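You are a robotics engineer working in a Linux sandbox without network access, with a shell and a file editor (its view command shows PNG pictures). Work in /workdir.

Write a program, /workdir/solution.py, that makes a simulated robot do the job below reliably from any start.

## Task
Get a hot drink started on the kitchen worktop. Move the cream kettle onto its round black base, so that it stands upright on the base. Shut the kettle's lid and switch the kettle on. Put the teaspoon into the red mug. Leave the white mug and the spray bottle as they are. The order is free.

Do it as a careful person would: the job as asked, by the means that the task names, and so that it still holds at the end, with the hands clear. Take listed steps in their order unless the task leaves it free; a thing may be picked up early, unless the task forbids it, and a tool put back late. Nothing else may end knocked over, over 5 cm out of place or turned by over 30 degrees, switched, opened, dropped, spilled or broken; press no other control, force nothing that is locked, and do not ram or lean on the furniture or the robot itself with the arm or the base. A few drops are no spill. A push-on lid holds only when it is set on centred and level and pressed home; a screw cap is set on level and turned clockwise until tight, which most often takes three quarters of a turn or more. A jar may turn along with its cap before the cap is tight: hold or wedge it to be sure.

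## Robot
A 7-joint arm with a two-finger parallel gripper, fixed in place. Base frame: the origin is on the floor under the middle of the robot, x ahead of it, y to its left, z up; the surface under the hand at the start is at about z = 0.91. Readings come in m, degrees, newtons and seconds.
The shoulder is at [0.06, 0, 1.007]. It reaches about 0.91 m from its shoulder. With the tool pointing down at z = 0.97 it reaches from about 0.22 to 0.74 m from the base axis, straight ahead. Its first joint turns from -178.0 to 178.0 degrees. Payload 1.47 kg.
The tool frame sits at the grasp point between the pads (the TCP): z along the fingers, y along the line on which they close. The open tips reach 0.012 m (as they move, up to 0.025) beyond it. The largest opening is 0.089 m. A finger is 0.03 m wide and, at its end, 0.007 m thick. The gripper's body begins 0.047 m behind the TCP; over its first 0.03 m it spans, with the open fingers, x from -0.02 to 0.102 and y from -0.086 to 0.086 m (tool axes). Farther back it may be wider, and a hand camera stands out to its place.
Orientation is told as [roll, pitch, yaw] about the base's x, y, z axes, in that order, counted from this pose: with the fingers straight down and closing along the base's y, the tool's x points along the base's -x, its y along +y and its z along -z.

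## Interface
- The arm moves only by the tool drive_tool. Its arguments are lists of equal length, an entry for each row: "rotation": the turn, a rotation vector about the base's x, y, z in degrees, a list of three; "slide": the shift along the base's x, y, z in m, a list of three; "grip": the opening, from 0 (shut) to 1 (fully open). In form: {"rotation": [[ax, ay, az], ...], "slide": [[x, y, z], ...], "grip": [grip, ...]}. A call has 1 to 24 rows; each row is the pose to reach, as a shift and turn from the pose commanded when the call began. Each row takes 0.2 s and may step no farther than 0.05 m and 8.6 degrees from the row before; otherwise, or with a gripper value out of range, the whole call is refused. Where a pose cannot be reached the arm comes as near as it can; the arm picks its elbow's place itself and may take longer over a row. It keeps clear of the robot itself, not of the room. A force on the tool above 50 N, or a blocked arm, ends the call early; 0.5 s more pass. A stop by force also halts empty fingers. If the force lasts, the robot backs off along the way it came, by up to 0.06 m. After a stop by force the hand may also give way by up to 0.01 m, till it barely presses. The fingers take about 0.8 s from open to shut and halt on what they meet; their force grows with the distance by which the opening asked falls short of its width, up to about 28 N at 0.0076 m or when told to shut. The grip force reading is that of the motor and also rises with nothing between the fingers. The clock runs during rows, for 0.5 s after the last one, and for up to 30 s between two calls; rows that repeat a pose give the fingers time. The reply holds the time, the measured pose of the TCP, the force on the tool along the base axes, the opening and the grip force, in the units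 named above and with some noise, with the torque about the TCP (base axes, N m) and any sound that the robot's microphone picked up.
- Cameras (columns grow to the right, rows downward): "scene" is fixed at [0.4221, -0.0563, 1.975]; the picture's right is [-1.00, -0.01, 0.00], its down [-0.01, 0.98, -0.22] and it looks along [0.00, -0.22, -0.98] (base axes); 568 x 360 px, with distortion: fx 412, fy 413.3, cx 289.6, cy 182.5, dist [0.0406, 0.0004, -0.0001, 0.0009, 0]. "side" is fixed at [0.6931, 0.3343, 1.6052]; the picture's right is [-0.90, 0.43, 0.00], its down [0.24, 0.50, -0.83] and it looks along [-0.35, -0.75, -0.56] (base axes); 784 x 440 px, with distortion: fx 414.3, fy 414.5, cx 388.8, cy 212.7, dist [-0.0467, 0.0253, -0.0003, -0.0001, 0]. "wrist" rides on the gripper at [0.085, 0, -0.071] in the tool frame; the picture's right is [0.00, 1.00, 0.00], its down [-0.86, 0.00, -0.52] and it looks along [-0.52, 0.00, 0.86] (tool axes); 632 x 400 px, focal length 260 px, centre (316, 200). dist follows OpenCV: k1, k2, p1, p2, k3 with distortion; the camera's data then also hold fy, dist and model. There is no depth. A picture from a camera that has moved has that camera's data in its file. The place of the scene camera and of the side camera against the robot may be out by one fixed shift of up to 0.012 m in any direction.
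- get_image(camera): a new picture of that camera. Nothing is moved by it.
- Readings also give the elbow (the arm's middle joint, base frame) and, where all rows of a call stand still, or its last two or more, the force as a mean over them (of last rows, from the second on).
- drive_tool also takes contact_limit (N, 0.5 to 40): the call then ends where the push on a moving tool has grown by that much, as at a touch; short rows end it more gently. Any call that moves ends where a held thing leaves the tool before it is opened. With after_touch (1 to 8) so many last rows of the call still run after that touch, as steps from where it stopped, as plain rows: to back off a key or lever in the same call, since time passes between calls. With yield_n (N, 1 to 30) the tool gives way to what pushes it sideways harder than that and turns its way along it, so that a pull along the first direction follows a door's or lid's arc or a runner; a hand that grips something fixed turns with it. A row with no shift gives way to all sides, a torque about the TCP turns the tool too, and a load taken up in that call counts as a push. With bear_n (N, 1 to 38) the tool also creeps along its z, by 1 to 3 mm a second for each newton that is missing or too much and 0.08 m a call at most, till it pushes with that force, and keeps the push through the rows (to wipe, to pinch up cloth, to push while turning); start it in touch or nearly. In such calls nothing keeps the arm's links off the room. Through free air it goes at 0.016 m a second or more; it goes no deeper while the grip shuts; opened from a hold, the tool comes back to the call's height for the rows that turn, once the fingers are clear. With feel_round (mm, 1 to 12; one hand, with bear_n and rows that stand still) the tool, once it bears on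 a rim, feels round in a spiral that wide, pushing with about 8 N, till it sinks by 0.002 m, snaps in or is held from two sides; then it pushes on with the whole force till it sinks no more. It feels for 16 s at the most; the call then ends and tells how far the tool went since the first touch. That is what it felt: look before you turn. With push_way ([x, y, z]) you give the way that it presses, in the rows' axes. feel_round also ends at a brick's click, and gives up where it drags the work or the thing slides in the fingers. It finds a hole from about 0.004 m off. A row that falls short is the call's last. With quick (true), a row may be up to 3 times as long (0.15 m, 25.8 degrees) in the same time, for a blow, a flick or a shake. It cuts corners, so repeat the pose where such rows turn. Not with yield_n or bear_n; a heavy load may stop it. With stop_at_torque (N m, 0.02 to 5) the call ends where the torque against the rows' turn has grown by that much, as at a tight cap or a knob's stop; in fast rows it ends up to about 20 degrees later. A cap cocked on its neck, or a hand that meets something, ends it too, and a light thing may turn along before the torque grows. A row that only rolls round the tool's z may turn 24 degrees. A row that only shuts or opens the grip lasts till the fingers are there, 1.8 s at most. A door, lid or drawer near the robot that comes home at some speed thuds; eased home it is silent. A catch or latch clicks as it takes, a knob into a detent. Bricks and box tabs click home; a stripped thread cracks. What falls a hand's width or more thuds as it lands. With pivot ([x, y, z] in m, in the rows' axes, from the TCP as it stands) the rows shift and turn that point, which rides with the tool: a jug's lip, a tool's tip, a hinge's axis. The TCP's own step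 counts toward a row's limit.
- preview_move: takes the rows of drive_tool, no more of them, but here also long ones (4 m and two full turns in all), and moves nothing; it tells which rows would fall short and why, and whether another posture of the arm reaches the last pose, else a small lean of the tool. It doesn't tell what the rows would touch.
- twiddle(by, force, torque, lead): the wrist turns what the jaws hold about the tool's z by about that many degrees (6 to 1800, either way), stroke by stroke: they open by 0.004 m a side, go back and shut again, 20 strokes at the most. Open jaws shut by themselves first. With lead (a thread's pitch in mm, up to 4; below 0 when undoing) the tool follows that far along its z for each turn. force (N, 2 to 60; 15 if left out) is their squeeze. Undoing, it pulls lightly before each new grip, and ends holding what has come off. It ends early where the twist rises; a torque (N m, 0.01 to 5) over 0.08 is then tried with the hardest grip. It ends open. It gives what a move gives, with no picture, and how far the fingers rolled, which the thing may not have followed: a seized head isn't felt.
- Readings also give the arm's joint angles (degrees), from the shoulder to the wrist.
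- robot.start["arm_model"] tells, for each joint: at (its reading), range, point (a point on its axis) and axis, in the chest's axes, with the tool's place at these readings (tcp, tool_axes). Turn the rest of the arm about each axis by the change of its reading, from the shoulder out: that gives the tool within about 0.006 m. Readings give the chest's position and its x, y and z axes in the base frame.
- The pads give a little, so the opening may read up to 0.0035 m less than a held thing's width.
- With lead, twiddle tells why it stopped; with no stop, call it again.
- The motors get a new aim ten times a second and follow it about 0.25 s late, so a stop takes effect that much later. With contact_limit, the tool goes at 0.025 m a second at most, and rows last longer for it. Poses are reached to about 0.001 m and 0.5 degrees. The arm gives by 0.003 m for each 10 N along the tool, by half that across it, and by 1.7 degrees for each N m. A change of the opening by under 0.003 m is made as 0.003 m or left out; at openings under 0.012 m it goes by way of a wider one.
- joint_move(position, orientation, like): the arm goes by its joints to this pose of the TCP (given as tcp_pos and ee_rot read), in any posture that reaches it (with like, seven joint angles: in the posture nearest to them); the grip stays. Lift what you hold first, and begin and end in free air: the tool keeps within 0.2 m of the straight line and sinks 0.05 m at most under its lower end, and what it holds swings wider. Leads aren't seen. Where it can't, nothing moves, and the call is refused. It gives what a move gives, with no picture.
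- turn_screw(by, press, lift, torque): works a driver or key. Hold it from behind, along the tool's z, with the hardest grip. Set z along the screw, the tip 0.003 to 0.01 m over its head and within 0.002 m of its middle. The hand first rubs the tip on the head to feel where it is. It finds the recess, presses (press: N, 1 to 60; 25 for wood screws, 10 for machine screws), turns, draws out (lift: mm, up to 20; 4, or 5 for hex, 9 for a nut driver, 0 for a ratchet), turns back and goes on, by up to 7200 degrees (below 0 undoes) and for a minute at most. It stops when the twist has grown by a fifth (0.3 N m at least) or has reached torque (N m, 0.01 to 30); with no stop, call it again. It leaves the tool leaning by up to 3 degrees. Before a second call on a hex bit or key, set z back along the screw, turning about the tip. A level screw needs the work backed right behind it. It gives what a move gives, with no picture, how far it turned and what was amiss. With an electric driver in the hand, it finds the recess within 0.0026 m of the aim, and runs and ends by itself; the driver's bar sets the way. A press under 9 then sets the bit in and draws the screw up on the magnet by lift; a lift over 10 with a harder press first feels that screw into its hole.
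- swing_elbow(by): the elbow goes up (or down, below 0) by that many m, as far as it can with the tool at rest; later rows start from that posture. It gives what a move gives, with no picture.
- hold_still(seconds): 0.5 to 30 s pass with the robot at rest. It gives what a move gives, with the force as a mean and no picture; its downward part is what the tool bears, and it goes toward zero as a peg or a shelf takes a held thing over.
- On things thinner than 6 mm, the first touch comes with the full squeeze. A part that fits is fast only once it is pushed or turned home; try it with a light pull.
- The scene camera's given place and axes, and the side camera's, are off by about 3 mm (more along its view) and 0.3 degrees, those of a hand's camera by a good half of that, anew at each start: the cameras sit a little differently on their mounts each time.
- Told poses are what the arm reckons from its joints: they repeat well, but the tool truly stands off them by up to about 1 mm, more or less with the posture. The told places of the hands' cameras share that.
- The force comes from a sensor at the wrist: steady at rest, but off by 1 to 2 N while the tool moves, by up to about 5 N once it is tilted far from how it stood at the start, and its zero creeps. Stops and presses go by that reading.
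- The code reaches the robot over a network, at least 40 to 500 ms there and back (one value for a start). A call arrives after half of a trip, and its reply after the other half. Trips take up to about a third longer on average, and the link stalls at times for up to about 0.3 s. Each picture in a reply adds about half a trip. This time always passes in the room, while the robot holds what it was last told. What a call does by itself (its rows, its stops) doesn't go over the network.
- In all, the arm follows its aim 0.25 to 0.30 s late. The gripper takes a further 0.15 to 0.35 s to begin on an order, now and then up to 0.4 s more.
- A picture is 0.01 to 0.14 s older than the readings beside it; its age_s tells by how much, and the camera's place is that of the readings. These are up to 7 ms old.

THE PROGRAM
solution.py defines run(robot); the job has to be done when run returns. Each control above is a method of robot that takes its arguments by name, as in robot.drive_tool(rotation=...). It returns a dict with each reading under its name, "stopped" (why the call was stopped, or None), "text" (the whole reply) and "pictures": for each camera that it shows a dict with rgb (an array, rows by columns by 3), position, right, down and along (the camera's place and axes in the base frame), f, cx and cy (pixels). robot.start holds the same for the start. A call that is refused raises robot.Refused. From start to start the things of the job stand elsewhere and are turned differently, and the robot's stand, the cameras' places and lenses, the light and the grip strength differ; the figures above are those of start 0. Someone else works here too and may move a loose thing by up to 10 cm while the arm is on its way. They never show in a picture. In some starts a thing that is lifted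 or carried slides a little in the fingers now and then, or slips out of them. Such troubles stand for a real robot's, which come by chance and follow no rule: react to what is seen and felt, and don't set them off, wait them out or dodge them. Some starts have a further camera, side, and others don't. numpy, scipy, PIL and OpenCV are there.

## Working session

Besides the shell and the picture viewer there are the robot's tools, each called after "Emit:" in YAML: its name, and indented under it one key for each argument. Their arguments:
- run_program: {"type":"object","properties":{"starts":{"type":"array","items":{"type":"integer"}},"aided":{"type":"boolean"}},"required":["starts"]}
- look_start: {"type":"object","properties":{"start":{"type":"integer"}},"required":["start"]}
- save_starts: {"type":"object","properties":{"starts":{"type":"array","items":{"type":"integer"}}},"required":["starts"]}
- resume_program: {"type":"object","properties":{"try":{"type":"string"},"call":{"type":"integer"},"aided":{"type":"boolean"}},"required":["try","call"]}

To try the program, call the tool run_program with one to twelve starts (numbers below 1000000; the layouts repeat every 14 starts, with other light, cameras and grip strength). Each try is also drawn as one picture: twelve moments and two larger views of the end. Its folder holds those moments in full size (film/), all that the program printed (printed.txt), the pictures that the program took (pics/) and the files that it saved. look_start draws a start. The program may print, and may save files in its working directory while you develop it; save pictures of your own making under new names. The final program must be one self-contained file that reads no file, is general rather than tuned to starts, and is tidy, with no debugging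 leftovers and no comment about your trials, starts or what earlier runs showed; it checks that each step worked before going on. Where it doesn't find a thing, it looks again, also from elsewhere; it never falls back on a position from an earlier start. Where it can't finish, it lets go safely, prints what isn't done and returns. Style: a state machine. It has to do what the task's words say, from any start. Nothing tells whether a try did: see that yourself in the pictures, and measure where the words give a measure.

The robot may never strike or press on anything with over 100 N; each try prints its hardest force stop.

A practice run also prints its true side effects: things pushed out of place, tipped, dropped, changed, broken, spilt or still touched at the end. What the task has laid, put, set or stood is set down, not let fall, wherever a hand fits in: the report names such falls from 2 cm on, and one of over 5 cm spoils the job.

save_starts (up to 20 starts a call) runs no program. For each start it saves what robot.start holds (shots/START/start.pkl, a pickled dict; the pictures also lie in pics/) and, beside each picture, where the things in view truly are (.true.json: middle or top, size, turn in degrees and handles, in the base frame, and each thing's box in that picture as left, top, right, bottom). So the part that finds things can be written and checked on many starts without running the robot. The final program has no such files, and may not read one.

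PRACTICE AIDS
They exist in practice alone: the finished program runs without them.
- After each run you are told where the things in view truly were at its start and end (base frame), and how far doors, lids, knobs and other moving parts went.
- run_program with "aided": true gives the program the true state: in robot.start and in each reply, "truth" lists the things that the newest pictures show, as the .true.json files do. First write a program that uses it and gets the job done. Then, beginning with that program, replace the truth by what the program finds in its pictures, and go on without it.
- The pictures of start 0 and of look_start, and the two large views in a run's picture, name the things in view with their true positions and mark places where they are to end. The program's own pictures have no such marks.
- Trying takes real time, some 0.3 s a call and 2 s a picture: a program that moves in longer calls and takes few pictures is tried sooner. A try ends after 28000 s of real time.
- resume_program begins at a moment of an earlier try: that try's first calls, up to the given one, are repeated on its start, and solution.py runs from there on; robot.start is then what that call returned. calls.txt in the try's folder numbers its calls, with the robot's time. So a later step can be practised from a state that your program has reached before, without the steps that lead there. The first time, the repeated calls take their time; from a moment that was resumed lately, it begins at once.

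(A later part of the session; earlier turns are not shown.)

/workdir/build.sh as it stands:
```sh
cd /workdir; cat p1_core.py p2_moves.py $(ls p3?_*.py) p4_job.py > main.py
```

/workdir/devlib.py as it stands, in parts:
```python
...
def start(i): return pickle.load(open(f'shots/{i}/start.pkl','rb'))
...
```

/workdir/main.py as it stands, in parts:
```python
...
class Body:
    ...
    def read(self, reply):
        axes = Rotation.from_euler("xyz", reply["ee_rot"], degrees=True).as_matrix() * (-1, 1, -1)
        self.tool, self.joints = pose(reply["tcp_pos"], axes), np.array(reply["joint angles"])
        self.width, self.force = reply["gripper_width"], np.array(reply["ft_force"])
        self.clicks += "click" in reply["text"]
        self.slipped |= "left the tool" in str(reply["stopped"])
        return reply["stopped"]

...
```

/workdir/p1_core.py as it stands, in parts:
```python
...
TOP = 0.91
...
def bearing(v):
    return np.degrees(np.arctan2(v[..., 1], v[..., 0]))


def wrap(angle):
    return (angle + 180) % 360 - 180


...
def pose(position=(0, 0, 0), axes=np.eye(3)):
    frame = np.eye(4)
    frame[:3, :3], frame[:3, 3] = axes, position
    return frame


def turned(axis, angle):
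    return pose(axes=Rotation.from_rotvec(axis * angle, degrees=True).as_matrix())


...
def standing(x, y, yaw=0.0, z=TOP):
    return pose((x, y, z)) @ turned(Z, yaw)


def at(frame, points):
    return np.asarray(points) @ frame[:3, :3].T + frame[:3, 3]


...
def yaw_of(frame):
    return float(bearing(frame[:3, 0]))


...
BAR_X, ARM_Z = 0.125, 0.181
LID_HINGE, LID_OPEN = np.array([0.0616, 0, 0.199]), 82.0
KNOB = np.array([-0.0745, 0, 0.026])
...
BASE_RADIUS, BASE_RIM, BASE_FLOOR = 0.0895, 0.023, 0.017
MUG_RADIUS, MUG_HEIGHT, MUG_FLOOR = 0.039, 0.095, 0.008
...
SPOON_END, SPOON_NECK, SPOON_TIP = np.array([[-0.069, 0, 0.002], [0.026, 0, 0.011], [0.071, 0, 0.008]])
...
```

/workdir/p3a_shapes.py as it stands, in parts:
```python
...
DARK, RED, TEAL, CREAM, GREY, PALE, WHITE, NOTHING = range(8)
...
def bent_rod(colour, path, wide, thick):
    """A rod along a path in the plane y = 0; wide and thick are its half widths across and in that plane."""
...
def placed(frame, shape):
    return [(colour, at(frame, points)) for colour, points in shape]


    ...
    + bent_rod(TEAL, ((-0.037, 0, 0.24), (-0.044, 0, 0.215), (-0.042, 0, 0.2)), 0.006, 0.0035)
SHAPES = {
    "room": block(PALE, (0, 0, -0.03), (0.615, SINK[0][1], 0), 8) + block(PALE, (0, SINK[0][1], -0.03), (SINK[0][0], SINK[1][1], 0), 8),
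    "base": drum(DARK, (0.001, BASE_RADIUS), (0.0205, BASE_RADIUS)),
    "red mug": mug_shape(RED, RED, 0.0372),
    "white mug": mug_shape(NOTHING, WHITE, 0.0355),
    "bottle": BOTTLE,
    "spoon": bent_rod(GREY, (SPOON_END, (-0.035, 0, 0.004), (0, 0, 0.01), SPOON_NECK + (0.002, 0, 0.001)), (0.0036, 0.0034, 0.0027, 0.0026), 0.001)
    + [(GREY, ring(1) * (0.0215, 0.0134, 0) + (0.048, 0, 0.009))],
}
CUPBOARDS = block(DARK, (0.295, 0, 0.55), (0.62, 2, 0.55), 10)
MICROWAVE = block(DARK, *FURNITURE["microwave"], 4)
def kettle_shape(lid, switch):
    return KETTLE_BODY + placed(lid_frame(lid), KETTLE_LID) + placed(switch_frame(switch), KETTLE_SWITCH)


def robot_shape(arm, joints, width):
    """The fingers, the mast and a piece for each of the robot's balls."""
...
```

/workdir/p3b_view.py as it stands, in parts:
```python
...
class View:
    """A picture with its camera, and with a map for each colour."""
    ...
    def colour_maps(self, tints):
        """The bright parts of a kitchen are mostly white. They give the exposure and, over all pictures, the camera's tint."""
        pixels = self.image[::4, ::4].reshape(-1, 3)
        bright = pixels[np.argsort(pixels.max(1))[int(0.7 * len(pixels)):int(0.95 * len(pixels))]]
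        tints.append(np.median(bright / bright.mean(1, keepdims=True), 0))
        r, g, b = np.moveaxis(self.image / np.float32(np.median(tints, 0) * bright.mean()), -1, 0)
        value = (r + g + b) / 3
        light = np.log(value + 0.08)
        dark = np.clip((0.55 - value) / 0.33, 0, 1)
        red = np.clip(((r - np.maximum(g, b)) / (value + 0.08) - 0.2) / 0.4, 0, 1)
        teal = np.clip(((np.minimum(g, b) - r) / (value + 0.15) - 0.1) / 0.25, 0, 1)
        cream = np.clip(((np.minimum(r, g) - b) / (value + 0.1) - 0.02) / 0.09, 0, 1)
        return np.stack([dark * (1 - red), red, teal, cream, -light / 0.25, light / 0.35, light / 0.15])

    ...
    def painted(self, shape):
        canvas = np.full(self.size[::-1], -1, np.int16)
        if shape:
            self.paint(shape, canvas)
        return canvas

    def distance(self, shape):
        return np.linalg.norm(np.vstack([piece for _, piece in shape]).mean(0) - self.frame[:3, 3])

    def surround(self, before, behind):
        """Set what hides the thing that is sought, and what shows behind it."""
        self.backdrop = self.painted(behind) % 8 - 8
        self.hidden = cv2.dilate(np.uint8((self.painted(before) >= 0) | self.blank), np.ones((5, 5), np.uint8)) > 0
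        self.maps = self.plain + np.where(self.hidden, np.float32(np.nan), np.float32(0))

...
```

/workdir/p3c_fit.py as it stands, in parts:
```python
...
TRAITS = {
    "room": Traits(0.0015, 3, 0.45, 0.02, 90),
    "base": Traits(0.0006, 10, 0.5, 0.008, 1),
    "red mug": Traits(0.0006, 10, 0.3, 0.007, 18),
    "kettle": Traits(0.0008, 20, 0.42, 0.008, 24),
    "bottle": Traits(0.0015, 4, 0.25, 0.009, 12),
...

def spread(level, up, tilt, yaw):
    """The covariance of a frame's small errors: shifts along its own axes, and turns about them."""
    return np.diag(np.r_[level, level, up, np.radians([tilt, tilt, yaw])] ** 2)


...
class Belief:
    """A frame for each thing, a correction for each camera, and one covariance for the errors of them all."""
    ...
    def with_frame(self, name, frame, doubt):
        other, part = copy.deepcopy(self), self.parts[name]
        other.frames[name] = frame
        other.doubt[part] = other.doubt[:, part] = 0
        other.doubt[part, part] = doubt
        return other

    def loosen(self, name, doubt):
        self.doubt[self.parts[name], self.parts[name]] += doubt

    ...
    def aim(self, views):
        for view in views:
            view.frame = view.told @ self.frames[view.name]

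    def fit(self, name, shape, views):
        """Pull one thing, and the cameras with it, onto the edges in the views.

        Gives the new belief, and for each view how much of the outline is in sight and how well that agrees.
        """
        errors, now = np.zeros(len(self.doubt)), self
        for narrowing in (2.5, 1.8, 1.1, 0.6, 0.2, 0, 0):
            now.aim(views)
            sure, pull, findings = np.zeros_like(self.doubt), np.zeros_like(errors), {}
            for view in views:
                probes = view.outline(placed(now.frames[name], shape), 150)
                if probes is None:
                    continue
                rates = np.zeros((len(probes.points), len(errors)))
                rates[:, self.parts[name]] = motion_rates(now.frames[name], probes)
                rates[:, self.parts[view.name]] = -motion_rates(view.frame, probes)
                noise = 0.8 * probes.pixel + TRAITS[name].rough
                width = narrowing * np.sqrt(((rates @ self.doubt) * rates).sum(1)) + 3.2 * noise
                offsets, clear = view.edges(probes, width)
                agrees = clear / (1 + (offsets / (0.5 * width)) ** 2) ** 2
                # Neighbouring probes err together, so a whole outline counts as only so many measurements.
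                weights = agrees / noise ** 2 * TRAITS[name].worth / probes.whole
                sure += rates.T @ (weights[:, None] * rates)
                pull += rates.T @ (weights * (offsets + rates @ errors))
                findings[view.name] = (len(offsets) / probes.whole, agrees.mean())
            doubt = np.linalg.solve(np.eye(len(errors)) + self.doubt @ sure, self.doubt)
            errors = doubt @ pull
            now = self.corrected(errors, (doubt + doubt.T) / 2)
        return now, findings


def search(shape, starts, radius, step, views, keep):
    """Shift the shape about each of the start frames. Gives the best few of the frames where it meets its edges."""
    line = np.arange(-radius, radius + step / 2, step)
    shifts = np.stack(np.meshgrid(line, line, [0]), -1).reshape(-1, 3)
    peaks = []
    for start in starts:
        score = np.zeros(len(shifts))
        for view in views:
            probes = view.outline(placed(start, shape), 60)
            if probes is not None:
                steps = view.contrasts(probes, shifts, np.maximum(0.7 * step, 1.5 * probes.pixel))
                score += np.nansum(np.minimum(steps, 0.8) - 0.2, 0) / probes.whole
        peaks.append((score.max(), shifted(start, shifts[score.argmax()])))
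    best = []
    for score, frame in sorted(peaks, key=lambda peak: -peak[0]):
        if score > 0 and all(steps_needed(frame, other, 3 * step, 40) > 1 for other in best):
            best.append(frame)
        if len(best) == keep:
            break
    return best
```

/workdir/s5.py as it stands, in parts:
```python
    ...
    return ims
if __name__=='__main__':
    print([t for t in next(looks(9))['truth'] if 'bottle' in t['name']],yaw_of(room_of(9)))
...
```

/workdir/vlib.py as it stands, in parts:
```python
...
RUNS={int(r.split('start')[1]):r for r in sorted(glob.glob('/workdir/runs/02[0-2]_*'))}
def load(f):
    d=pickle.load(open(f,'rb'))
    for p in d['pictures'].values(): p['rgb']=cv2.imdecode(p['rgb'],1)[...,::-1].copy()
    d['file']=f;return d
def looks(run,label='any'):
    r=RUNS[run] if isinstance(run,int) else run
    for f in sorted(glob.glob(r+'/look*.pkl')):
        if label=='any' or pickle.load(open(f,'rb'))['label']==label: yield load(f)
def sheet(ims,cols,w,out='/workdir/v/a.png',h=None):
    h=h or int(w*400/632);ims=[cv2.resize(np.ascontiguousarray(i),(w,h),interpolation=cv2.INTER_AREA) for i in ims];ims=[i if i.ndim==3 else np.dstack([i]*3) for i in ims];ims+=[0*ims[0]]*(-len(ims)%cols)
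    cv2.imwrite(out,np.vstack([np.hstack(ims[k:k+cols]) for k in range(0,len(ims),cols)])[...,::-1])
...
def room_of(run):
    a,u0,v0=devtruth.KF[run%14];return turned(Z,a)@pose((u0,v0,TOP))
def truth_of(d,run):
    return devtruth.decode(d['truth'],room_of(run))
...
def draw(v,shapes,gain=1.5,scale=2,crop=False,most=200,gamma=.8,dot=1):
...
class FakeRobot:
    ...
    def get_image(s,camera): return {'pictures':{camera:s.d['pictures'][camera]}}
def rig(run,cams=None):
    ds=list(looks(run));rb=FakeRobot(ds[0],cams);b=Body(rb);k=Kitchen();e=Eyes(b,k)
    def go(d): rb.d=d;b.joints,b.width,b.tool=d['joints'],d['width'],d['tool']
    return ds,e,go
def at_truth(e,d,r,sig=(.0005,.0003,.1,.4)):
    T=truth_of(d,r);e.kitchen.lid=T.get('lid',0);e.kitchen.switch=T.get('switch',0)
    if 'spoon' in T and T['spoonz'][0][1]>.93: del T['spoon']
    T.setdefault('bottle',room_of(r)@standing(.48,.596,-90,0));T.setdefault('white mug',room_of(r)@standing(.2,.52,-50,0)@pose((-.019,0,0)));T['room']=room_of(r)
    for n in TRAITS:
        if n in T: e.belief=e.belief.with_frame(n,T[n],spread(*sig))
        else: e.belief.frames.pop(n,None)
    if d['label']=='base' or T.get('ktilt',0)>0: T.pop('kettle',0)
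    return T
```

View /workdir/v/a.png

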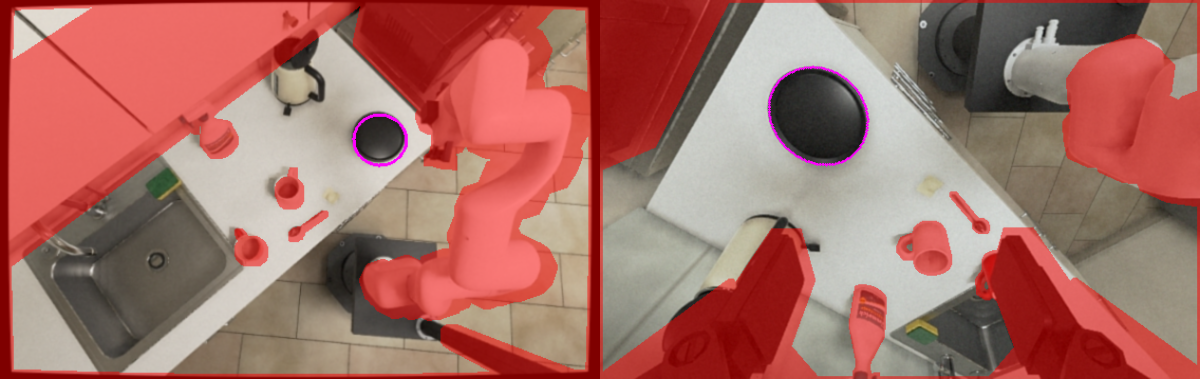

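```bash
cd /workdir && python - <<'E'
s=open('/workdir/p3c_fit.py').read()
s=s.replace('''    shifts = np.stack(np.meshgrid(line, line, [0]), -1).reshape(-1, 3)
''','''    shifts = np.stack(np.meshgrid(line, line, [0]), -1).reshape(-1, 3)
    shifts = shifts[np.linalg.norm(shifts, axis=1) < radius + step / 2]
''')
s=s.replace('''        Gives the new belief, and for each view how much of the outline is in sight and how well that agrees.
        """''','''        """''').replace('''edges in the views.

        """''','''edges in the views."""''')
s=s.replace("sure, pull, findings = np.zeros_like(self.doubt), np.zeros_like(errors), {}","sure, pull, sight, support, findings = np.zeros_like(self.doubt), np.zeros_like(errors), 0.0, 0.0, {}")
s=s.replace('''                findings[view.name] = (len(offsets) / probes.whole, agrees.mean())
''','''                findings[view.name] = (len(offsets) / probes.whole, agrees.mean())
                sight += len(offsets) / probes.whole
                support += (agrees - TRAITS[name].bar).sum() / probes.whole
''').replace("return now, findings","return Fit(now, sight, support, findings)")
s=s.replace('''

def spread(''','''
# sight: how many whole outlines the views show between them; support: how much they speak for the fit.
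Fit = namedtuple("Fit", "belief sight support findings")


def spread(''',1)
open('/workdir/p3c_fit.py','w').write(s)
s=open('/workdir/p3b_view.py').read()
s=s.replace('''        return np.stack([''','''        ridges = cv2.morphologyEx(light, cv2.MORPH_TOPHAT, cv2.getStructuringElement(cv2.MORPH_ELLIPSE, (11, 11)))
        return np.stack([''').replace("light / 0.15]","np.minimum(ridges / 0.1, 1)]")
open('/workdir/p3b_view.py','w').write(s)
E
cat > p3d_eyes.py <<'E'


# ---------------------------------------------------------------- looking

class Eyes:
    """Keeps the kitchen up to date from the pictures of all cameras."""

    REACH, ENOUGH = 0.11, 0.08

    def __init__(self, body, kitchen):
        self.body, self.kitchen = body, kitchen
        self.tints = {camera: [] for camera in body.robot.start["pictures"]}
        self.belief = Belief([*TRAITS, *self.tints])
        for camera in self.tints:
            doubt = spread(0.0015, 0.0025, 0.17, 0.17) if camera == "wrist" else spread(0.006, 0.007, 0.3, 0.3)
            self.belief = self.belief.with_frame(camera, np.eye(4), doubt)
        self.views, self.confirmed = [], set()

    def shape(self, name):
        if name == "kettle":
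            return kettle_shape(self.kitchen.lid, self.kitchen.switch)
        return SPOON_HANDLE if name == "spoon" and self.kitchen.spoon_in_mug else SHAPES[name]

    def expect(self, name, frame, doubt):
        self.belief = self.belief.with_frame(name, frame, doubt)
        self.publish()

    def forget(self, name):
        self.belief.frames.pop(name, None)
        self.publish()

    def publish(self):
        frames = self.belief.frames
        self.kitchen.room = frames.get("room")
        self.kitchen.places = {name: frames[name] for name in THINGS if name in frames}

    def take_pictures(self):
        body = self.body
        self.views = [View(camera, body.robot.get_image(camera=camera)["pictures"][camera], tints) for camera, tints in self.tints.items()]
        self.belief.aim(self.views)
        robot = robot_shape(body.arm, body.joints, body.width)
        for view in self.views:
            view.blank |= view.painted(robot) >= 0
            self.belief.loosen(view.name, spread(0.0002, 0.0002, 0.01, 0.01))

    def attend(self, name, frame=None):
        """Set the views up for one thing: what is nearer than the frame hides it, what is farther shows behind it."""
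        frames = self.belief.frames
        around = "red mug" if name == "spoon" and self.kitchen.spoon_in_mug else None
        others = [placed(frames[other], self.shape(other)) for other in THINGS if other in frames and other not in (name, around)]
        cupboards = placed(frames["room"], CUPBOARDS) if "room" in frames else []
        others += [placed(frames["room"], MICROWAVE)] if cupboards else []
        self.belief.aim(self.views)
        for view in self.views:
            far = np.inf if frame is None or name == "room" else view.distance(placed(frame, self.shape(name)))
            view.surround(sum((shape for shape in others if view.distance(shape) < far), cupboards),
                          sum((shape for shape in others if view.distance(shape) >= far), []))

    def weigh(self, name, belief):
        self.attend(name, belief.frames[name])
        return belief.fit(name, self.shape(name), self.views)

    def seek(self, name, starts, radius, keep, doubt=None):
        """The best fits of a thing about the start frames."""
        traits = TRAITS[name]
        doubt = spread(0.7 * traits.step, 0.0003, 0.05, min(10, 140 / traits.turns)) if doubt is None else doubt
        self.attend(name)
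        return [self.weigh(name, self.belief.with_frame(name, frame, doubt))
                for frame in search(self.shape(name), starts, radius, traits.step, self.views, keep)]

    def rivals(self, name, near):
        """Where else the thing may be: near a frame, or else anywhere on the worktop."""
        frames, turns = self.belief.frames, np.arange(0, 360, 360 / TRAITS[name].turns)
        if name == "spoon" and self.kitchen.spoon_in_mug:
            leans = [turned(Z, side) @ pose((-0.035, 0, MUG_HEIGHT)) @ turned(Y, slope) @ pose((0.025, 0, -0.005))
                     for side in turns for slope in (58, 68)]
            starts = [frames["red mug"] @ lean for lean in leans] if "red mug" in frames else []
            return self.seek(name, starts, 0.004, 3, spread(0.003, 0.003, 6, 6))
        if near is None:
            spots = at(frames["room"], list(itertools.product(np.arange(0.07, 0.6, 0.15), np.arange(0.07, 0.9, 0.15), [0])))
        else:
            spots = [near[:3, 3]]
        return self.seek(name, [standing(*spot[:2], turn) for spot in spots for turn in turns], self.REACH, 5 if near is None else 3)

    def follow(self, name):
        """Keep a thing where it was, unless the pictures speak clearly for another place or against this one."""
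        best, fits = None, []
        if name in self.belief.frames:
            self.belief.loosen(name, spread(0.001, 0, 0, 0.7))
            best = self.weigh(name, self.belief)
            if name == "kettle":
                best = self.check_lid(best)
            fits = self.rivals(name, best.belief.frames[name])
            if best.support < -self.ENOUGH - 0.3 * TRAITS[name].bar * best.sight:
                best = None
        if best is None and not any(fit.support > self.ENOUGH for fit in fits):
            fits += self.rivals(name, None)
        needed = self.ENOUGH + (0 if best is None else max(best.support + 0.02 * best.sight, 0.07))
        for fit in fits:
            if fit.support > needed:
                best, needed = fit, fit.support
        if best is None:
            self.belief.frames.pop(name, None)
        elif best.support > -0.1 * best.sight:
            self.belief = best.belief
            if best.support > self.ENOUGH / 2:
                self.confirmed.add(name)
        return best

    def check_lid(self, fit):
        """Try the kettle with its lid the other way."""
        kitchen, lid = self.kitchen, self.kitchen.lid
        kitchen.lid = LID_SHUT + LID_OPEN - lid
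        other = self.weigh("kettle", self.belief)
        if other.support > max(fit.support, 0) + self.ENOUGH:
            return other
        kitchen.lid = lid
        return fit

    def find_room(self):
        self.take_pictures()
        starts = [turned(Z, yaw) @ pose((0.33, along, TOP)) for yaw in range(0, 360, 4) for along in np.arange(-0.9, 0.4, 0.25)]
        best = max(self.seek("room", starts, 0.19, 4), key=lambda fit: fit.support, default=None)
        if best is None or best.support < self.ENOUGH:
            return False
        self.belief = best.belief
        self.take_stock()
        return True

    def take_stock(self, held=None):
        self.confirmed = set()
        for name in THINGS:
            if name != held:
                self.follow(name)
        self.belief.loosen("room", spread(0.001, 0, 0, 0.1))
        self.belief = self.weigh("room", self.belief).belief
        self.publish()

    def look(self, held=None):
        self.take_pictures()
        self.take_stock(held)

    def look_past_kettle(self, grip):
        """Look while the kettle is held. Gives the grip with which it hangs, as if it hung level."""
        kettle = self.body.tool @ np.linalg.inv(grip)
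        about_grip = np.eye(6)
        about_grip[:3, 3:] = np.cross(np.eye(3), grip[:3, 3])
        self.expect("kettle", kettle, about_grip @ spread(0.0015, 0.002, 2.5, 3) @ about_grip.T)
        self.take_pictures()
        fit = self.weigh("kettle", self.belief)
        if fit.support > 0:
            self.belief = fit.belief
            seen = fit.belief.frames["kettle"]
            kettle = standing(*at(seen, 0.07 * Z)[:2], yaw_of(seen), kettle[2, 3])
        self.take_stock("kettle")
        return np.linalg.inv(kettle) @ self.body.tool
E
python - <<'E'
s=open('/workdir/p3c_fit.py').read()
s=s.replace('''}

# sight''','''}
THINGS = list(TRAITS)[1:]

# sight''')
open('/workdir/p3c_fit.py','w').write(s)
s=open('/workdir/p3a_shapes.py').read()
s=s.replace('''bent_rod(GREY, (SPOON_END, (-0.035, 0, 0.004), (0, 0, 0.01), SPOON_NECK + (0.002, 0, 0.001)), (0.0036, 0.0034, 0.0027, 0.0026), 0.001)
    + [(GREY''','''SPOON_HANDLE + bent_rod(GREY, ((0, 0, 0.01), (0.028, 0, 0.012)), 0.0028, 0.001)
    + [(GREY''').replace("SHAPES = {","SPOON_HANDLE = bent_rod(GREY, ((-0.069, 0, 0.0013), (-0.035, 0, 0.0035), (0, 0, 0.01)), (0.0036, 0.0034, 0.0027), 0.001)\nSHAPES = {")
open('/workdir/p3a_shapes.py','w').write(s)
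s=open('/workdir/p1_core.py').read()
s=s.replace("LID_HINGE, LID_OPEN = np.array([0.0616, 0, 0.199]), 82.0","LID_HINGE, LID_OPEN, LID_SHUT = np.array([0.0616, 0, 0.199]), 82.0, 1.0")
open('/workdir/p1_core.py','w').write(s)
E
sh build.sh; cat > s14.py <<'E'
# replay logged looks through Eyes
from vlib import *
import sys
def errs(e,T,names=None):
    o=[]
    for n in names or THINGS:
        if n not in e.kitchen.places: o.append('%s:--'%n[:2]);continue
        if n not in T: o.append('%s:?'%n[:2]);continue
        F=e.kitchen.places[n]
        if n=='spoon' and e.kitchen.spoon_in_mug: o.append('sp:in%d%s'%(wrap(yaw_of(F)-yaw_of(T[n])),'' if n in e.confirmed else '~'));continue
        E=np.linalg.inv(T[n])@F;o.append('%s:%.0f/%s%s'%(n[:2],np.linalg.norm(E[:2,3])*1000,'' if n=='base' else '%.0f'%yaw_of(E),'' if n in e.confirmed else '~'))
    return ' '.join('%-11s'%x for x in o)
def replay(r,cams,show=True):
    ds,e,go=rig(r,cams);k=e.kitchen;nm=0;grip=None;out=[]
    for i,d in enumerate(ds):
        go(d);T=truth_of(d,r);T.setdefault('bottle',room_of(r)@standing(.48,.596,-90,0));T.setdefault('white mug',room_of(r)@standing(.2,.52,-50,0)@pose((-.019,0,0)));t0=time.time()
        if i and d['label'] is None and ds[i-1]['label'] is None and ds[i-2]['label'] is None: continue
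        k.switch=T.get('switch',0)
        if i==0: assert e.find_room()
        elif d['label']=='base':
            if grip is None:
                Tt=d['tool'];a=Tt[:3,1]*np.sign(Tt[:3,1]@T['kettle'][:3,0]);pitch=np.degrees(np.arcsin(-Tt[2,2]))
                grip=np.linalg.inv(standing(*(Tt[:3,3]-BAR_X*a)[:2],bearing(a),T['kettle'][2,3]))@Tt
            grip=e.look_past_kettle(grip);k.places['kettle']=d['tool']@np.linalg.inv(grip);e.confirmed.add('kettle')
        else:
            if grip is not None: e.expect('kettle',standing(*k.places['base'][:2,3],yaw_of(k.places['kettle']),TOP+BASE_FLOOR),spread(.005,.001,.5,4));grip=None
            held=None
            if d['label']=='red mug' and d['width']<.012: held='spoon';e.forget('spoon')
            elif d['label']=='red mug': k.spoon_in_mug=True
            e.look(held)
        E=np.linalg.inv(room_of(r))@k.room
        out.append('%2d %-7s %s lid%+d room %.0f %.1fs'%(r,d['label'],errs(e,T),k.lid-T.get('lid',k.lid),np.linalg.norm(E[:2,3])*1000,time.time()-t0))
    return out
if __name__=='__main__':
    for r in map(int,sys.argv[2:]): print('\n'.join(replay(r,None if sys.argv[1]=='3' else ('scene','wrist'))),flush=True)
E
export OMP_NUM_THREADS=1; python s14.py 2 1 2 3 4 5 6 7 > o1.txt 2>&1 & python s14.py 2 8 9 10 11 12 13 14 > o2.txt 2>&1; wait; cat o1.txt | sed 's/  */ /g'
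```

```text
 1 start ba:5/ re:1/1 ke:4/-0 bo:4/-12 wh:3/-4 sp:1/-0 lid+0 room 10 9.5s
 1 None ba:4/ re:0/1 ke:2/0 bo:3/-8 wh:2/-3 sp:1/-0 lid+0 room 8 0.9s
 1 None ba:3/ re:1/1 ke:2/0 bo:3/-8 wh:1/-3 sp:3/-0 lid+0 room 6 0.9s
 1 kettle ba:3/ re:1/1 ke:2/0 bo:3/-7 wh:1/-3 sp:2/-0 lid+0 room 6 0.8s
 1 kettle ba:3/ re:1/1 ke:1/0 bo:3/-7 wh:1/-3 sp:3/-0 lid-1 room 6 0.8s
 1 kettle ba:3/ re:1/1 ke:0/0 bo:2/-6 wh:1/-3 sp:3/-1 lid-1 room 7 0.8s
 1 kettle ba:2/ re:1/1 ke:0/0 bo:2/-6 wh:1/-3 sp:3/-1 lid+1 room 7 0.8s
 1 base ba:2/ re:1/1 ke:3/-1 bo:2/-6 wh:1/-3 sp:3/-1 lid+1 room 7 0.6s
 1 base ba:2/ re:1/1 ke:2/-1 bo:2/-6 wh:1/-3 sp:3/-1 lid+1 room 7 0.6s
 1 kettle ba:2/ re:1/1 ke:1/0 bo:2/-5 wh:1/-3 sp:3/-1 lid+1 room 6 0.9s
 1 spoon ba:? re:1/1 ke:1/0 bo:2/-5 wh:1/-3~ sp:3/-1~ lid+1 room 6 0.8s
 1 red mug ba:2/~ re:1/1~ ke:1/0 bo:2/-5 wh:1/-3~ sp:-- lid+1 room 7 0.6s
 1 red mug ba:3/ re:1/1 ke:1/0 bo:2/-5 wh:1/-3 sp:-- lid+1 room 7 0.7s
 1 kettle ba:3/ re:0/1 ke:1/0 bo:2/-5 wh:1/-3 sp:in-1 lid+1 room 7 0.7s
 1 kettle ba:2/ re:0/0 ke:1/0 bo:2/-5 wh:1/-3 sp:in-1~ lid+1 room 7 0.8s
 2 start ba:3/ re:3/2 ke:2/0 bo:7/-0 wh:1/52 sp:3/-0 lid+0 room 3 8.7s
 2 None ba:3/ re:3/2 ke:0/0 bo:6/-0 wh:0/52~ sp:3/0~ lid+0 room 1 0.6s
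 2 None ba:3/ re:2/1 ke:1/0 bo:5/-1 wh:1/3 sp:3/0 lid+0 room 2 0.9s
 2 kettle ba:3/ re:2/1 ke:1/0 bo:5/-1~ wh:1/3~ sp:3/0~ lid+0 room 2 0.6s
 2 kettle ba:3/ re:2/1~ ke:1/0~ bo:5/-1~ wh:1/3 sp:2/-0~ lid+79 room 2 0.6s
 2 kettle ba:3/ re:2/1 ke:0/-0 bo:5/-1 wh:1/3 sp:2/-0 lid-1 room 2 0.7s
 2 kettle ba:1/ re:2/1~ ke:0/-0 bo:4/-1~ wh:1/3~ sp:2/-0~ lid+1 room 2 0.7s
 2 base ba:1/ re:3/1 ke:2/2 bo:5/-1~ wh:1/3~ sp:2/0 lid+1 room 2 0.5s
 2 base ba:1/~ re:2/1 ke:0/1 bo:4/-1 wh:1/2 sp:2/-0 lid+1 room 2 0.7s
 2 kettle ba:0/ re:3/1 ke:2/-0 bo:4/-1 wh:1/2 sp:2/-0 lid+1 room 2 0.9s
 2 spoon ba:? re:3/1 ke:2/-0 bo:4/-1 wh:1/2 sp:1/-0~ lid+1 room 2 0.8s
 2 red mug ba:? re:3/1 ke:3/-0 bo:3/-2 wh:1/2 sp:-- lid+1 room 2 0.6s
 2 red mug ba:? re:3/1 ke:3/-0 bo:3/-2 wh:1/2~ sp:in2 lid+1 room 2 0.7s
 2 kettle ba:1/ re:2/1 ke:2/-0 bo:3/-2 wh:1/1 sp:in2 lid+1 room 2 0.6s
 2 kettle ba:1/ re:2/1~ ke:2/-0 bo:3/-2 wh:1/1~ sp:in2 lid+1 room 2 0.6s
 3 start ba:5/ re:7/-1 ke:5/1 bo:3/-105 wh:7/133 sp:11/-1 lid+0 room 7 8.9s
 3 None ba:5/ re:7/-0 ke:5/1 bo:1/-75 wh:7/134 sp:11/-1 lid+0 room 6 0.9s
 3 None ba:4/ re:4/-1 ke:2/1 bo:0/-13 wh:3/135 sp:3/-0 lid+0 room 3 1.0s
 3 kettle ba:4/~ re:4/-1 ke:1/1 bo:1/-12~ wh:3/135 sp:2/0 lid+0 room 3 0.9s
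 3 kettle ba:4/ re:3/-1 ke:1/1~ bo:1/-12~ wh:2/135 sp:2/0 lid+79 room 3 0.9s
 3 kettle ba:4/ re:3/-1 ke:1/1 bo:1/-12~ wh:2/135 sp:2/0 lid-1 room 3 0.8s
 3 kettle ba:4/ re:3/-1 ke:1/1 bo:1/-12 wh:2/135 sp:2/0 lid+1 room 3 0.9s
 3 base ba:4/ re:3/-1 ke:3/-3 bo:1/-12 wh:2/135 sp:2/0 lid+1 room 3 0.7s
 3 base ba:4/ re:4/-1 ke:1/-2 bo:1/-11 wh:2/135 sp:2/0 lid+1 room 2 0.8s
 3 kettle ba:3/ re:4/-1 ke:2/0 bo:1/-11 wh:2/135 sp:2/0 lid+1 room 2 1.0s
 3 spoon ba:? re:2/-1 ke:1/0 bo:1/-11 wh:2/135 sp:2/0~ lid+1 room 2 0.9s
 3 red mug ba:? re:3/-1 ke:1/0 bo:1/-10 wh:3/12 sp:-- lid+1 room 2 0.7s
 3 red mug ba:? re:2/-0 ke:1/0 bo:0/-9 wh:3/11 sp:-- lid+1 room 2 0.9s
 3 kettle ba:2/ re:2/-0 ke:1/0 bo:0/-9 wh:3/75 sp:in-173 lid+1 room 2 0.9s
 3 kettle ba:2/ re:2/-1 ke:1/0 bo:1/-9 wh:2/75 sp:in-172 lid+1 room 1 1.0s
 4 start ba:2/ re:3/3 ke:1/-0 bo:2/1 wh:2/50 sp:1/0 lid+0 room 0 10.6s
 4 None ba:1/ re:3/3 ke:1/-0 bo:2/1~ wh:3/50 sp:1/0 lid+0 room 1 0.9s
 4 None ba:1/ re:3/3 ke:1/-0 bo:2/0 wh:3/4 sp:2/0 lid+0 room 1 1.1s
 4 kettle ba:2/ re:3/3 ke:0/-0 bo:2/-0~ wh:3/3 sp:2/0 lid+0 room 1 0.9s
 4 kettle ba:1/ re:3/3 ke:0/-0 bo:2/-0~ wh:3/3 sp:2/0 lid-1 room 1 0.9s
 4 kettle ba:1/ re:3/2 ke:1/-0 bo:2/-0~ wh:3/3 sp:2/0 lid-1 room 1 0.9s
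 4 kettle ba:1/~ re:3/2 ke:0/-0~ bo:1/-1~ wh:3/2 sp:2/0 lid+1 room 1 0.9s
 4 base ba:1/ re:3/2 ke:3/2 bo:1/-2~ wh:3/2 sp:2/0 lid+1 room 1 0.7s
 4 base ba:0/ re:4/2 ke:1/1 bo:1/-2~ wh:3/2 sp:2/0 lid+1 room 1 0.6s
 4 kettle ba:0/ re:3/2 ke:1/1 bo:1/-2~ wh:3/1 sp:1/0 lid+1 room 1 1.0s
 4 spoon ba:0/~ re:3/2 ke:1/1 bo:1/-2~ wh:3/1 sp:1/0~ lid+1 room 1 0.9s
 4 red mug ba:? re:3/2~ ke:1/1 bo:1/-2 wh:2/1 sp:-- lid+1 room 1 0.6s
 4 red mug ba:? re:1/1 ke:1/1 bo:1/-2 wh:2/1 sp:-- lid+1 room 1 0.8s
 4 kettle ba:0/ re:1/1 ke:0/0 bo:1/-2~ wh:2/0 sp:-- lid+1 room 1 0.6s
 4 kettle ba:0/ re:1/1 ke:0/1 bo:1/-2~ wh:2/0 sp:-- lid+1 room 1 0.7s
 5 start ba:7/ re:3/-2 ke:-- bo:-- wh:5/55 sp:2/0 lid+0 room 11 8.0s
 5 None ba:1/ re:4/-2 ke:2/1 bo:5/-12 wh:2/-0 sp:2/1 lid+0 room 6 2.6s
 5 None ba:1/ re:3/-2 ke:3/1 bo:5/-11 wh:2/-0 sp:1/0 lid+0 room 4 0.9s
 5 kettle ba:2/ re:3/-1 ke:3/1~ bo:5/-11~ wh:3/0 sp:1/0 lid+0 room 2 0.7s
 5 kettle ba:2/ re:3/-1 ke:3/1 bo:5/-11~ wh:3/0~ sp:1/1 lid-1 room 2 0.7s
 5 kettle ba:2/ re:3/-1 ke:4/1 bo:5/-11~ wh:3/0~ sp:1/1 lid-1 room 1 0.7s
 5 kettle ba:2/ re:3/-1 ke:3/1~ bo:6/-11~ wh:3/1 sp:1/1 lid+1 room 2 0.7s
 5 base ba:2/ re:2/-1 ke:2/-2 bo:6/-11~ wh:3/1 sp:1/1 lid+1 room 2 0.5s
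 5 base ba:1/ re:2/-1 ke:2/-0 bo:6/-11~ wh:2/1 sp:1/1 lid+1 room 2 0.5s
 5 kettle ba:2/ re:2/-1 ke:4/0 bo:6/-11~ wh:3/2 sp:1/1 lid+1 room 2 0.7s
 5 spoon ba:? re:2/-0 ke:4/0 bo:6/-11~ wh:3/2 sp:2/0 lid+1 room 2 0.8s
 5 None ba:? re:2/-0 ke:4/0 bo:6/-11~ wh:3/1 sp:2/0 lid+1 room 2 0.8s
 5 None ba:? re:1/0 ke:4/1 bo:6/-10 wh:3/1 sp:2/0 lid+1 room 2 1.0s
 5 spoon ba:? re:2/-0 ke:4/1 bo:6/-10~ wh:3/2 sp:2/0~ lid+1 room 2 0.9s
 5 red mug ba:? re:2/-0~ ke:4/1 bo:5/-10~ wh:3/2 sp:-- lid+1 room 2 0.6s
 5 red mug ba:? re:2/0 ke:4/1 bo:6/-10~ wh:3/2 sp:-- lid+1 room 2 0.8s
 5 kettle ba:3/ re:1/-0 ke:3/0 bo:6/-10~ wh:3/2 sp:-- lid+1 room 2 0.6s
 5 kettle ba:4/ re:1/-0 ke:3/0 bo:6/-10~ wh:3/2 sp:-- lid+1 room 2 0.7s
 6 start ba:4/ re:3/-1 ke:5/-1 bo:6/-1 wh:5/48 sp:3/1 lid+0 room 5 8.0s
 6 None ba:1/ re:1/-1 ke:2/-1 bo:3/-2 wh:3/49 sp:3/0 lid+0 room 2 0.8s
 6 None ba:1/ re:2/-1 ke:2/-1 bo:2/-2 wh:2/4 sp:2/0 lid+0 room 2 0.9s
 6 kettle ba:1/ re:2/-1 ke:1/-1 bo:2/-3 wh:2/4~ sp:2/0 lid+0 room 2 0.7s
 6 kettle ba:1/ re:2/-1 ke:1/-1~ bo:2/-3 wh:2/4 sp:2/-0 lid+79 room 2 0.6s
 6 kettle ba:1/ re:2/-1 ke:0/-1~ bo:2/-3 wh:2/4 sp:2/0 lid+79 room 2 0.7s
 6 kettle ba:1/ re:2/-1 ke:1/-1 bo:2/-3 wh:2/3 sp:1/0 lid+1 room 1 0.9s
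 6 base ba:1/ re:2/-1 ke:3/2 bo:1/-3 wh:2/2 sp:1/0 lid+1 room 1 0.7s
 6 base ba:1/ re:2/-1 ke:1/1 bo:1/-3 wh:2/2 sp:1/0 lid+1 room 1 0.8s
 6 kettle ba:1/ re:2/-1 ke:0/0 bo:1/-3 wh:2/2 sp:1/0 lid+1 room 1 0.9s
 6 spoon ba:1/~ re:2/-1 ke:1/1~ bo:1/-3 wh:1/2 sp:1/0~ lid+1 room 1 0.9s
 6 red mug ba:? re:2/-1 ke:1/1 bo:1/-3 wh:2/2 sp:-- lid+1 room 1 0.7s
 6 red mug ba:2/ re:2/-1 ke:1/1 bo:1/-3 wh:1/2 sp:-- lid+1 room 1 0.8s
 6 kettle ba:2/ re:2/-1 ke:1/1 bo:1/-3 wh:1/2~ sp:in-2 lid+1 room 1 0.7s
 6 kettle ba:2/~ re:2/-1 ke:1/1 bo:1/-3 wh:1/2~ sp:in-1~ lid+1 room 1 0.7s
 7 start ba:3/ re:7/-2 ke:2/1 bo:3/-10 wh:4/115 sp:4/1 lid+0 room 7 8.6s
 7 None ba:4/ re:6/-1 ke:2/1 bo:3/-9 wh:5/115 sp:4/1 lid+0 room 6 0.9s
 7 None ba:3/ re:4/-1 ke:1/1 bo:3/-8 wh:2/114 sp:1/0 lid+0 room 3 0.9s
 7 kettle ba:3/ re:4/-1 ke:0/1 bo:2/-7 wh:1/-2 sp:1/0 lid+0 room 3 0.9s
 7 kettle ba:3/ re:4/-1 ke:1/1 bo:2/-7 wh:2/-2 sp:1/0 lid+79 room 3 0.9s
 7 kettle ba:3/ re:4/-1~ ke:1/1 bo:2/-7 wh:2/-2~ sp:1/0~ lid-1 room 3 0.6s
 7 kettle ba:3/ re:4/-0 ke:1/0 bo:2/-6 wh:2/-1 sp:2/1 lid+1 room 2 0.7s
 7 base ba:3/ re:4/-0 ke:5/-1 bo:2/-6 wh:2/-1 sp:2/1 lid+1 room 2 0.6s
 7 base ba:2/~ re:4/-0 ke:4/-1 bo:2/-6 wh:2/-1 sp:2/1 lid+1 room 2 0.6s
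 7 kettle ba:2/ re:4/-0 ke:1/1 bo:2/-6 wh:2/-1 sp:2/1 lid+1 room 2 0.8s
 7 spoon ba:2/ re:4/-0 ke:1/1 bo:1/-6 wh:2/-1 sp:2/1~ lid+1 room 2 0.7s
 7 red mug ba:2/ re:4/-0~ ke:0/1 bo:1/-6 wh:2/-1~ sp:-- lid+1 room 1 0.5s
 7 red mug ba:? re:4/0 ke:0/1 bo:1/-5 wh:2/-1~ sp:in2 lid+1 room 1 0.7s
 7 kettle ba:2/ re:4/0 ke:0/0 bo:2/-5 wh:2/-1 sp:in2 lid+1 room 1 0.8s
 7 kettle ba:2/ re:4/0 ke:1/1 bo:2/-5 wh:2/-1 sp:in2 lid+1 room 1 0.8s
```

```bash
cd /workdir
sed 's/  */ /g' o2.txt | awk '{ if ($2=="None" && p=="None" || $2=="spoon" || $2=="red" || $0~/lid\+79/) print; p=$2}'; cat > s15.py <<'E'
from vlib import *
cams=pickle.load(open('cams.pkl','rb'));ims=[]
for r in range(1,15):
    ds,e,go=rig(r)
    for c in e.tints: e.belief=e.belief.with_frame(c,cams[r][c],np.zeros((6,6)));e.tints[c]=list(cams[r]['tints'][c])
    d=list(looks(r,'kettle'))[1];go(d);e.take_pictures();T=at_truth(e,d,r);o=[]
    for lid in (82,1):
        e.kitchen.lid=lid;f=e.weigh('kettle',e.belief);o.append(' '.join('%s %.2f/%.2f'%(n[:2],*x) for n,x in f.findings.items()))
    print(r,T['lid'],*o,sep=' | ')
    v=e.views[1];im=draw(v,[placed(T['kettle'],e.shape('kettle'))],1.3,1);ims.append(im)
sheet(ims,4,440)
E
OMP_NUM_THREADS=1 python s15.py
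```

```text
 8 None ba:3/ re:2/-0 ke:1/1 bo:6/-11 wh:1/96 sp:2/0 lid+0 room 4 0.9s
 8 kettle ba:3/ re:1/-0 ke:1/0~ bo:5/-11~ wh:1/-1 sp:2/0 lid+79 room 3 0.8s
 8 spoon ba:? re:2/-0 ke:1/0 bo:5/-12~ wh:1/0 sp:1/0 lid+1 room 2 0.9s
 8 red mug ba:? re:2/-0~ ke:1/0 bo:3/-11 wh:1/0~ sp:-- lid+1 room 2 0.5s
 8 red mug ba:? re:2/-1 ke:1/1 bo:3/-10 wh:1/0~ sp:in0 lid+1 room 2 0.7s
 9 None ba:2/ re:2/1 ke:2/0 bo:5/-15 wh:2/-2 sp:1/-0 lid+0 room 1 0.9s
 9 kettle ba:1/ re:2/1 ke:2/1~ bo:5/-15~ wh:2/-2~ sp:1/-0 lid+79 room 1 0.7s
 9 spoon ba:? re:2/-0 ke:2/0 bo:5/-15~ wh:2/-2 sp:1/-0~ lid+1 room 1 0.9s
 9 red mug ba:? re:2/-0~ ke:2/0 bo:4/-15~ wh:2/-2 sp:-- lid+1 room 1 0.5s
 9 red mug ba:? re:2/0 ke:2/0 bo:5/-14~ wh:2/-2~ sp:in4 lid+1 room 1 0.7s
10 None ba:2/ re:4/3 ke:1/0 bo:5/-75~ wh:2/-3 sp:1/-0 lid+0 room 1 0.9s
10 kettle ba:2/ re:5/2~ ke:1/-0 bo:-- wh:2/-2 sp:1/0 lid+79 room 1 1.1s
10 spoon ba:1/~ re:5/1 ke:0/-0 bo:-- wh:3/-2 sp:1/0 lid+1 room 0 1.2s
10 red mug ba:? re:4/1~ ke:0/-0 bo:-- wh:2/-2 sp:-- lid+1 room 1 1.0s
10 red mug ba:? re:1/1 ke:0/-0 bo:-- wh:2/-2 sp:-- lid+1 room 1 1.2s
1 | 2.9 | sc 0.61/0.58 wr 0.56/0.31 si 0.78/0.53 | sc 0.77/0.66 wr 0.53/0.46 si 0.90/0.62
2 | 2.8 | sc 0.86/0.27 wr 0.13/0.01 si 0.96/0.53 | sc 0.92/0.48 si 1.00/0.63
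3 | 2.8 | sc 0.42/0.60 wr 0.14/0.05 si 0.88/0.52 | sc 0.43/0.59 wr 0.10/0.27 si 0.90/0.70
4 | 2.9 | sc 0.67/0.49 wr 1.00/0.36 si 0.79/0.48 | sc 0.64/0.56 wr 1.00/0.50 si 1.01/0.68
5 | 2.9 | sc 0.20/0.52 wr 0.91/0.22 si 0.90/0.51 | sc 0.19/0.52 wr 1.00/0.46 si 1.00/0.68
6 | 2.9 | sc 0.14/0.12 wr 0.17/0.01 si 0.84/0.59 | sc 0.13/0.42 wr 0.16/0.33 si 0.97/0.63
7 | 2.9 | sc 0.58/0.55 wr 0.14/0.13 si 0.94/0.53 | sc 0.59/0.65 wr 0.10/0.43 si 1.01/0.64
8 | 2.9 | sc 0.33/0.35 wr 0.41/0.31 si 0.94/0.50 | sc 0.32/0.38 wr 0.51/0.46 si 1.00/0.63
9 | 2.9 | sc 0.13/0.30 wr 0.92/0.21 si 0.88/0.54 | sc 0.15/0.33 wr 1.00/0.47 si 0.99/0.73
10 | 2.9 | sc 0.58/0.61 wr 0.17/0.06 si 0.94/0.56 | sc 0.58/0.59 wr 0.17/0.47 si 1.00/0.64
11 | 2.9 | sc 0.85/0.59 wr 0.56/0.26 si 0.86/0.36 | sc 0.95/0.65 wr 0.54/0.42 si 0.84/0.37
12 | 2.9 | sc 0.67/0.50 wr 0.56/0.26 si 0.85/0.55 | sc 0.80/0.51 wr 0.54/0.47 si 0.98/0.65
13 | 2.8 | sc 0.11/0.18 wr 0.46/0.34 si 0.72/0.56 | sc 0.10/0.37 wr 0.53/0.44 si 0.77/0.58
14 | 2.9 | sc 0.39/0.54 wr 0.60/0.44 si 0.31/0.60 | sc 0.36/0.57 wr 0.61/0.54 si 0.31/0.59
```

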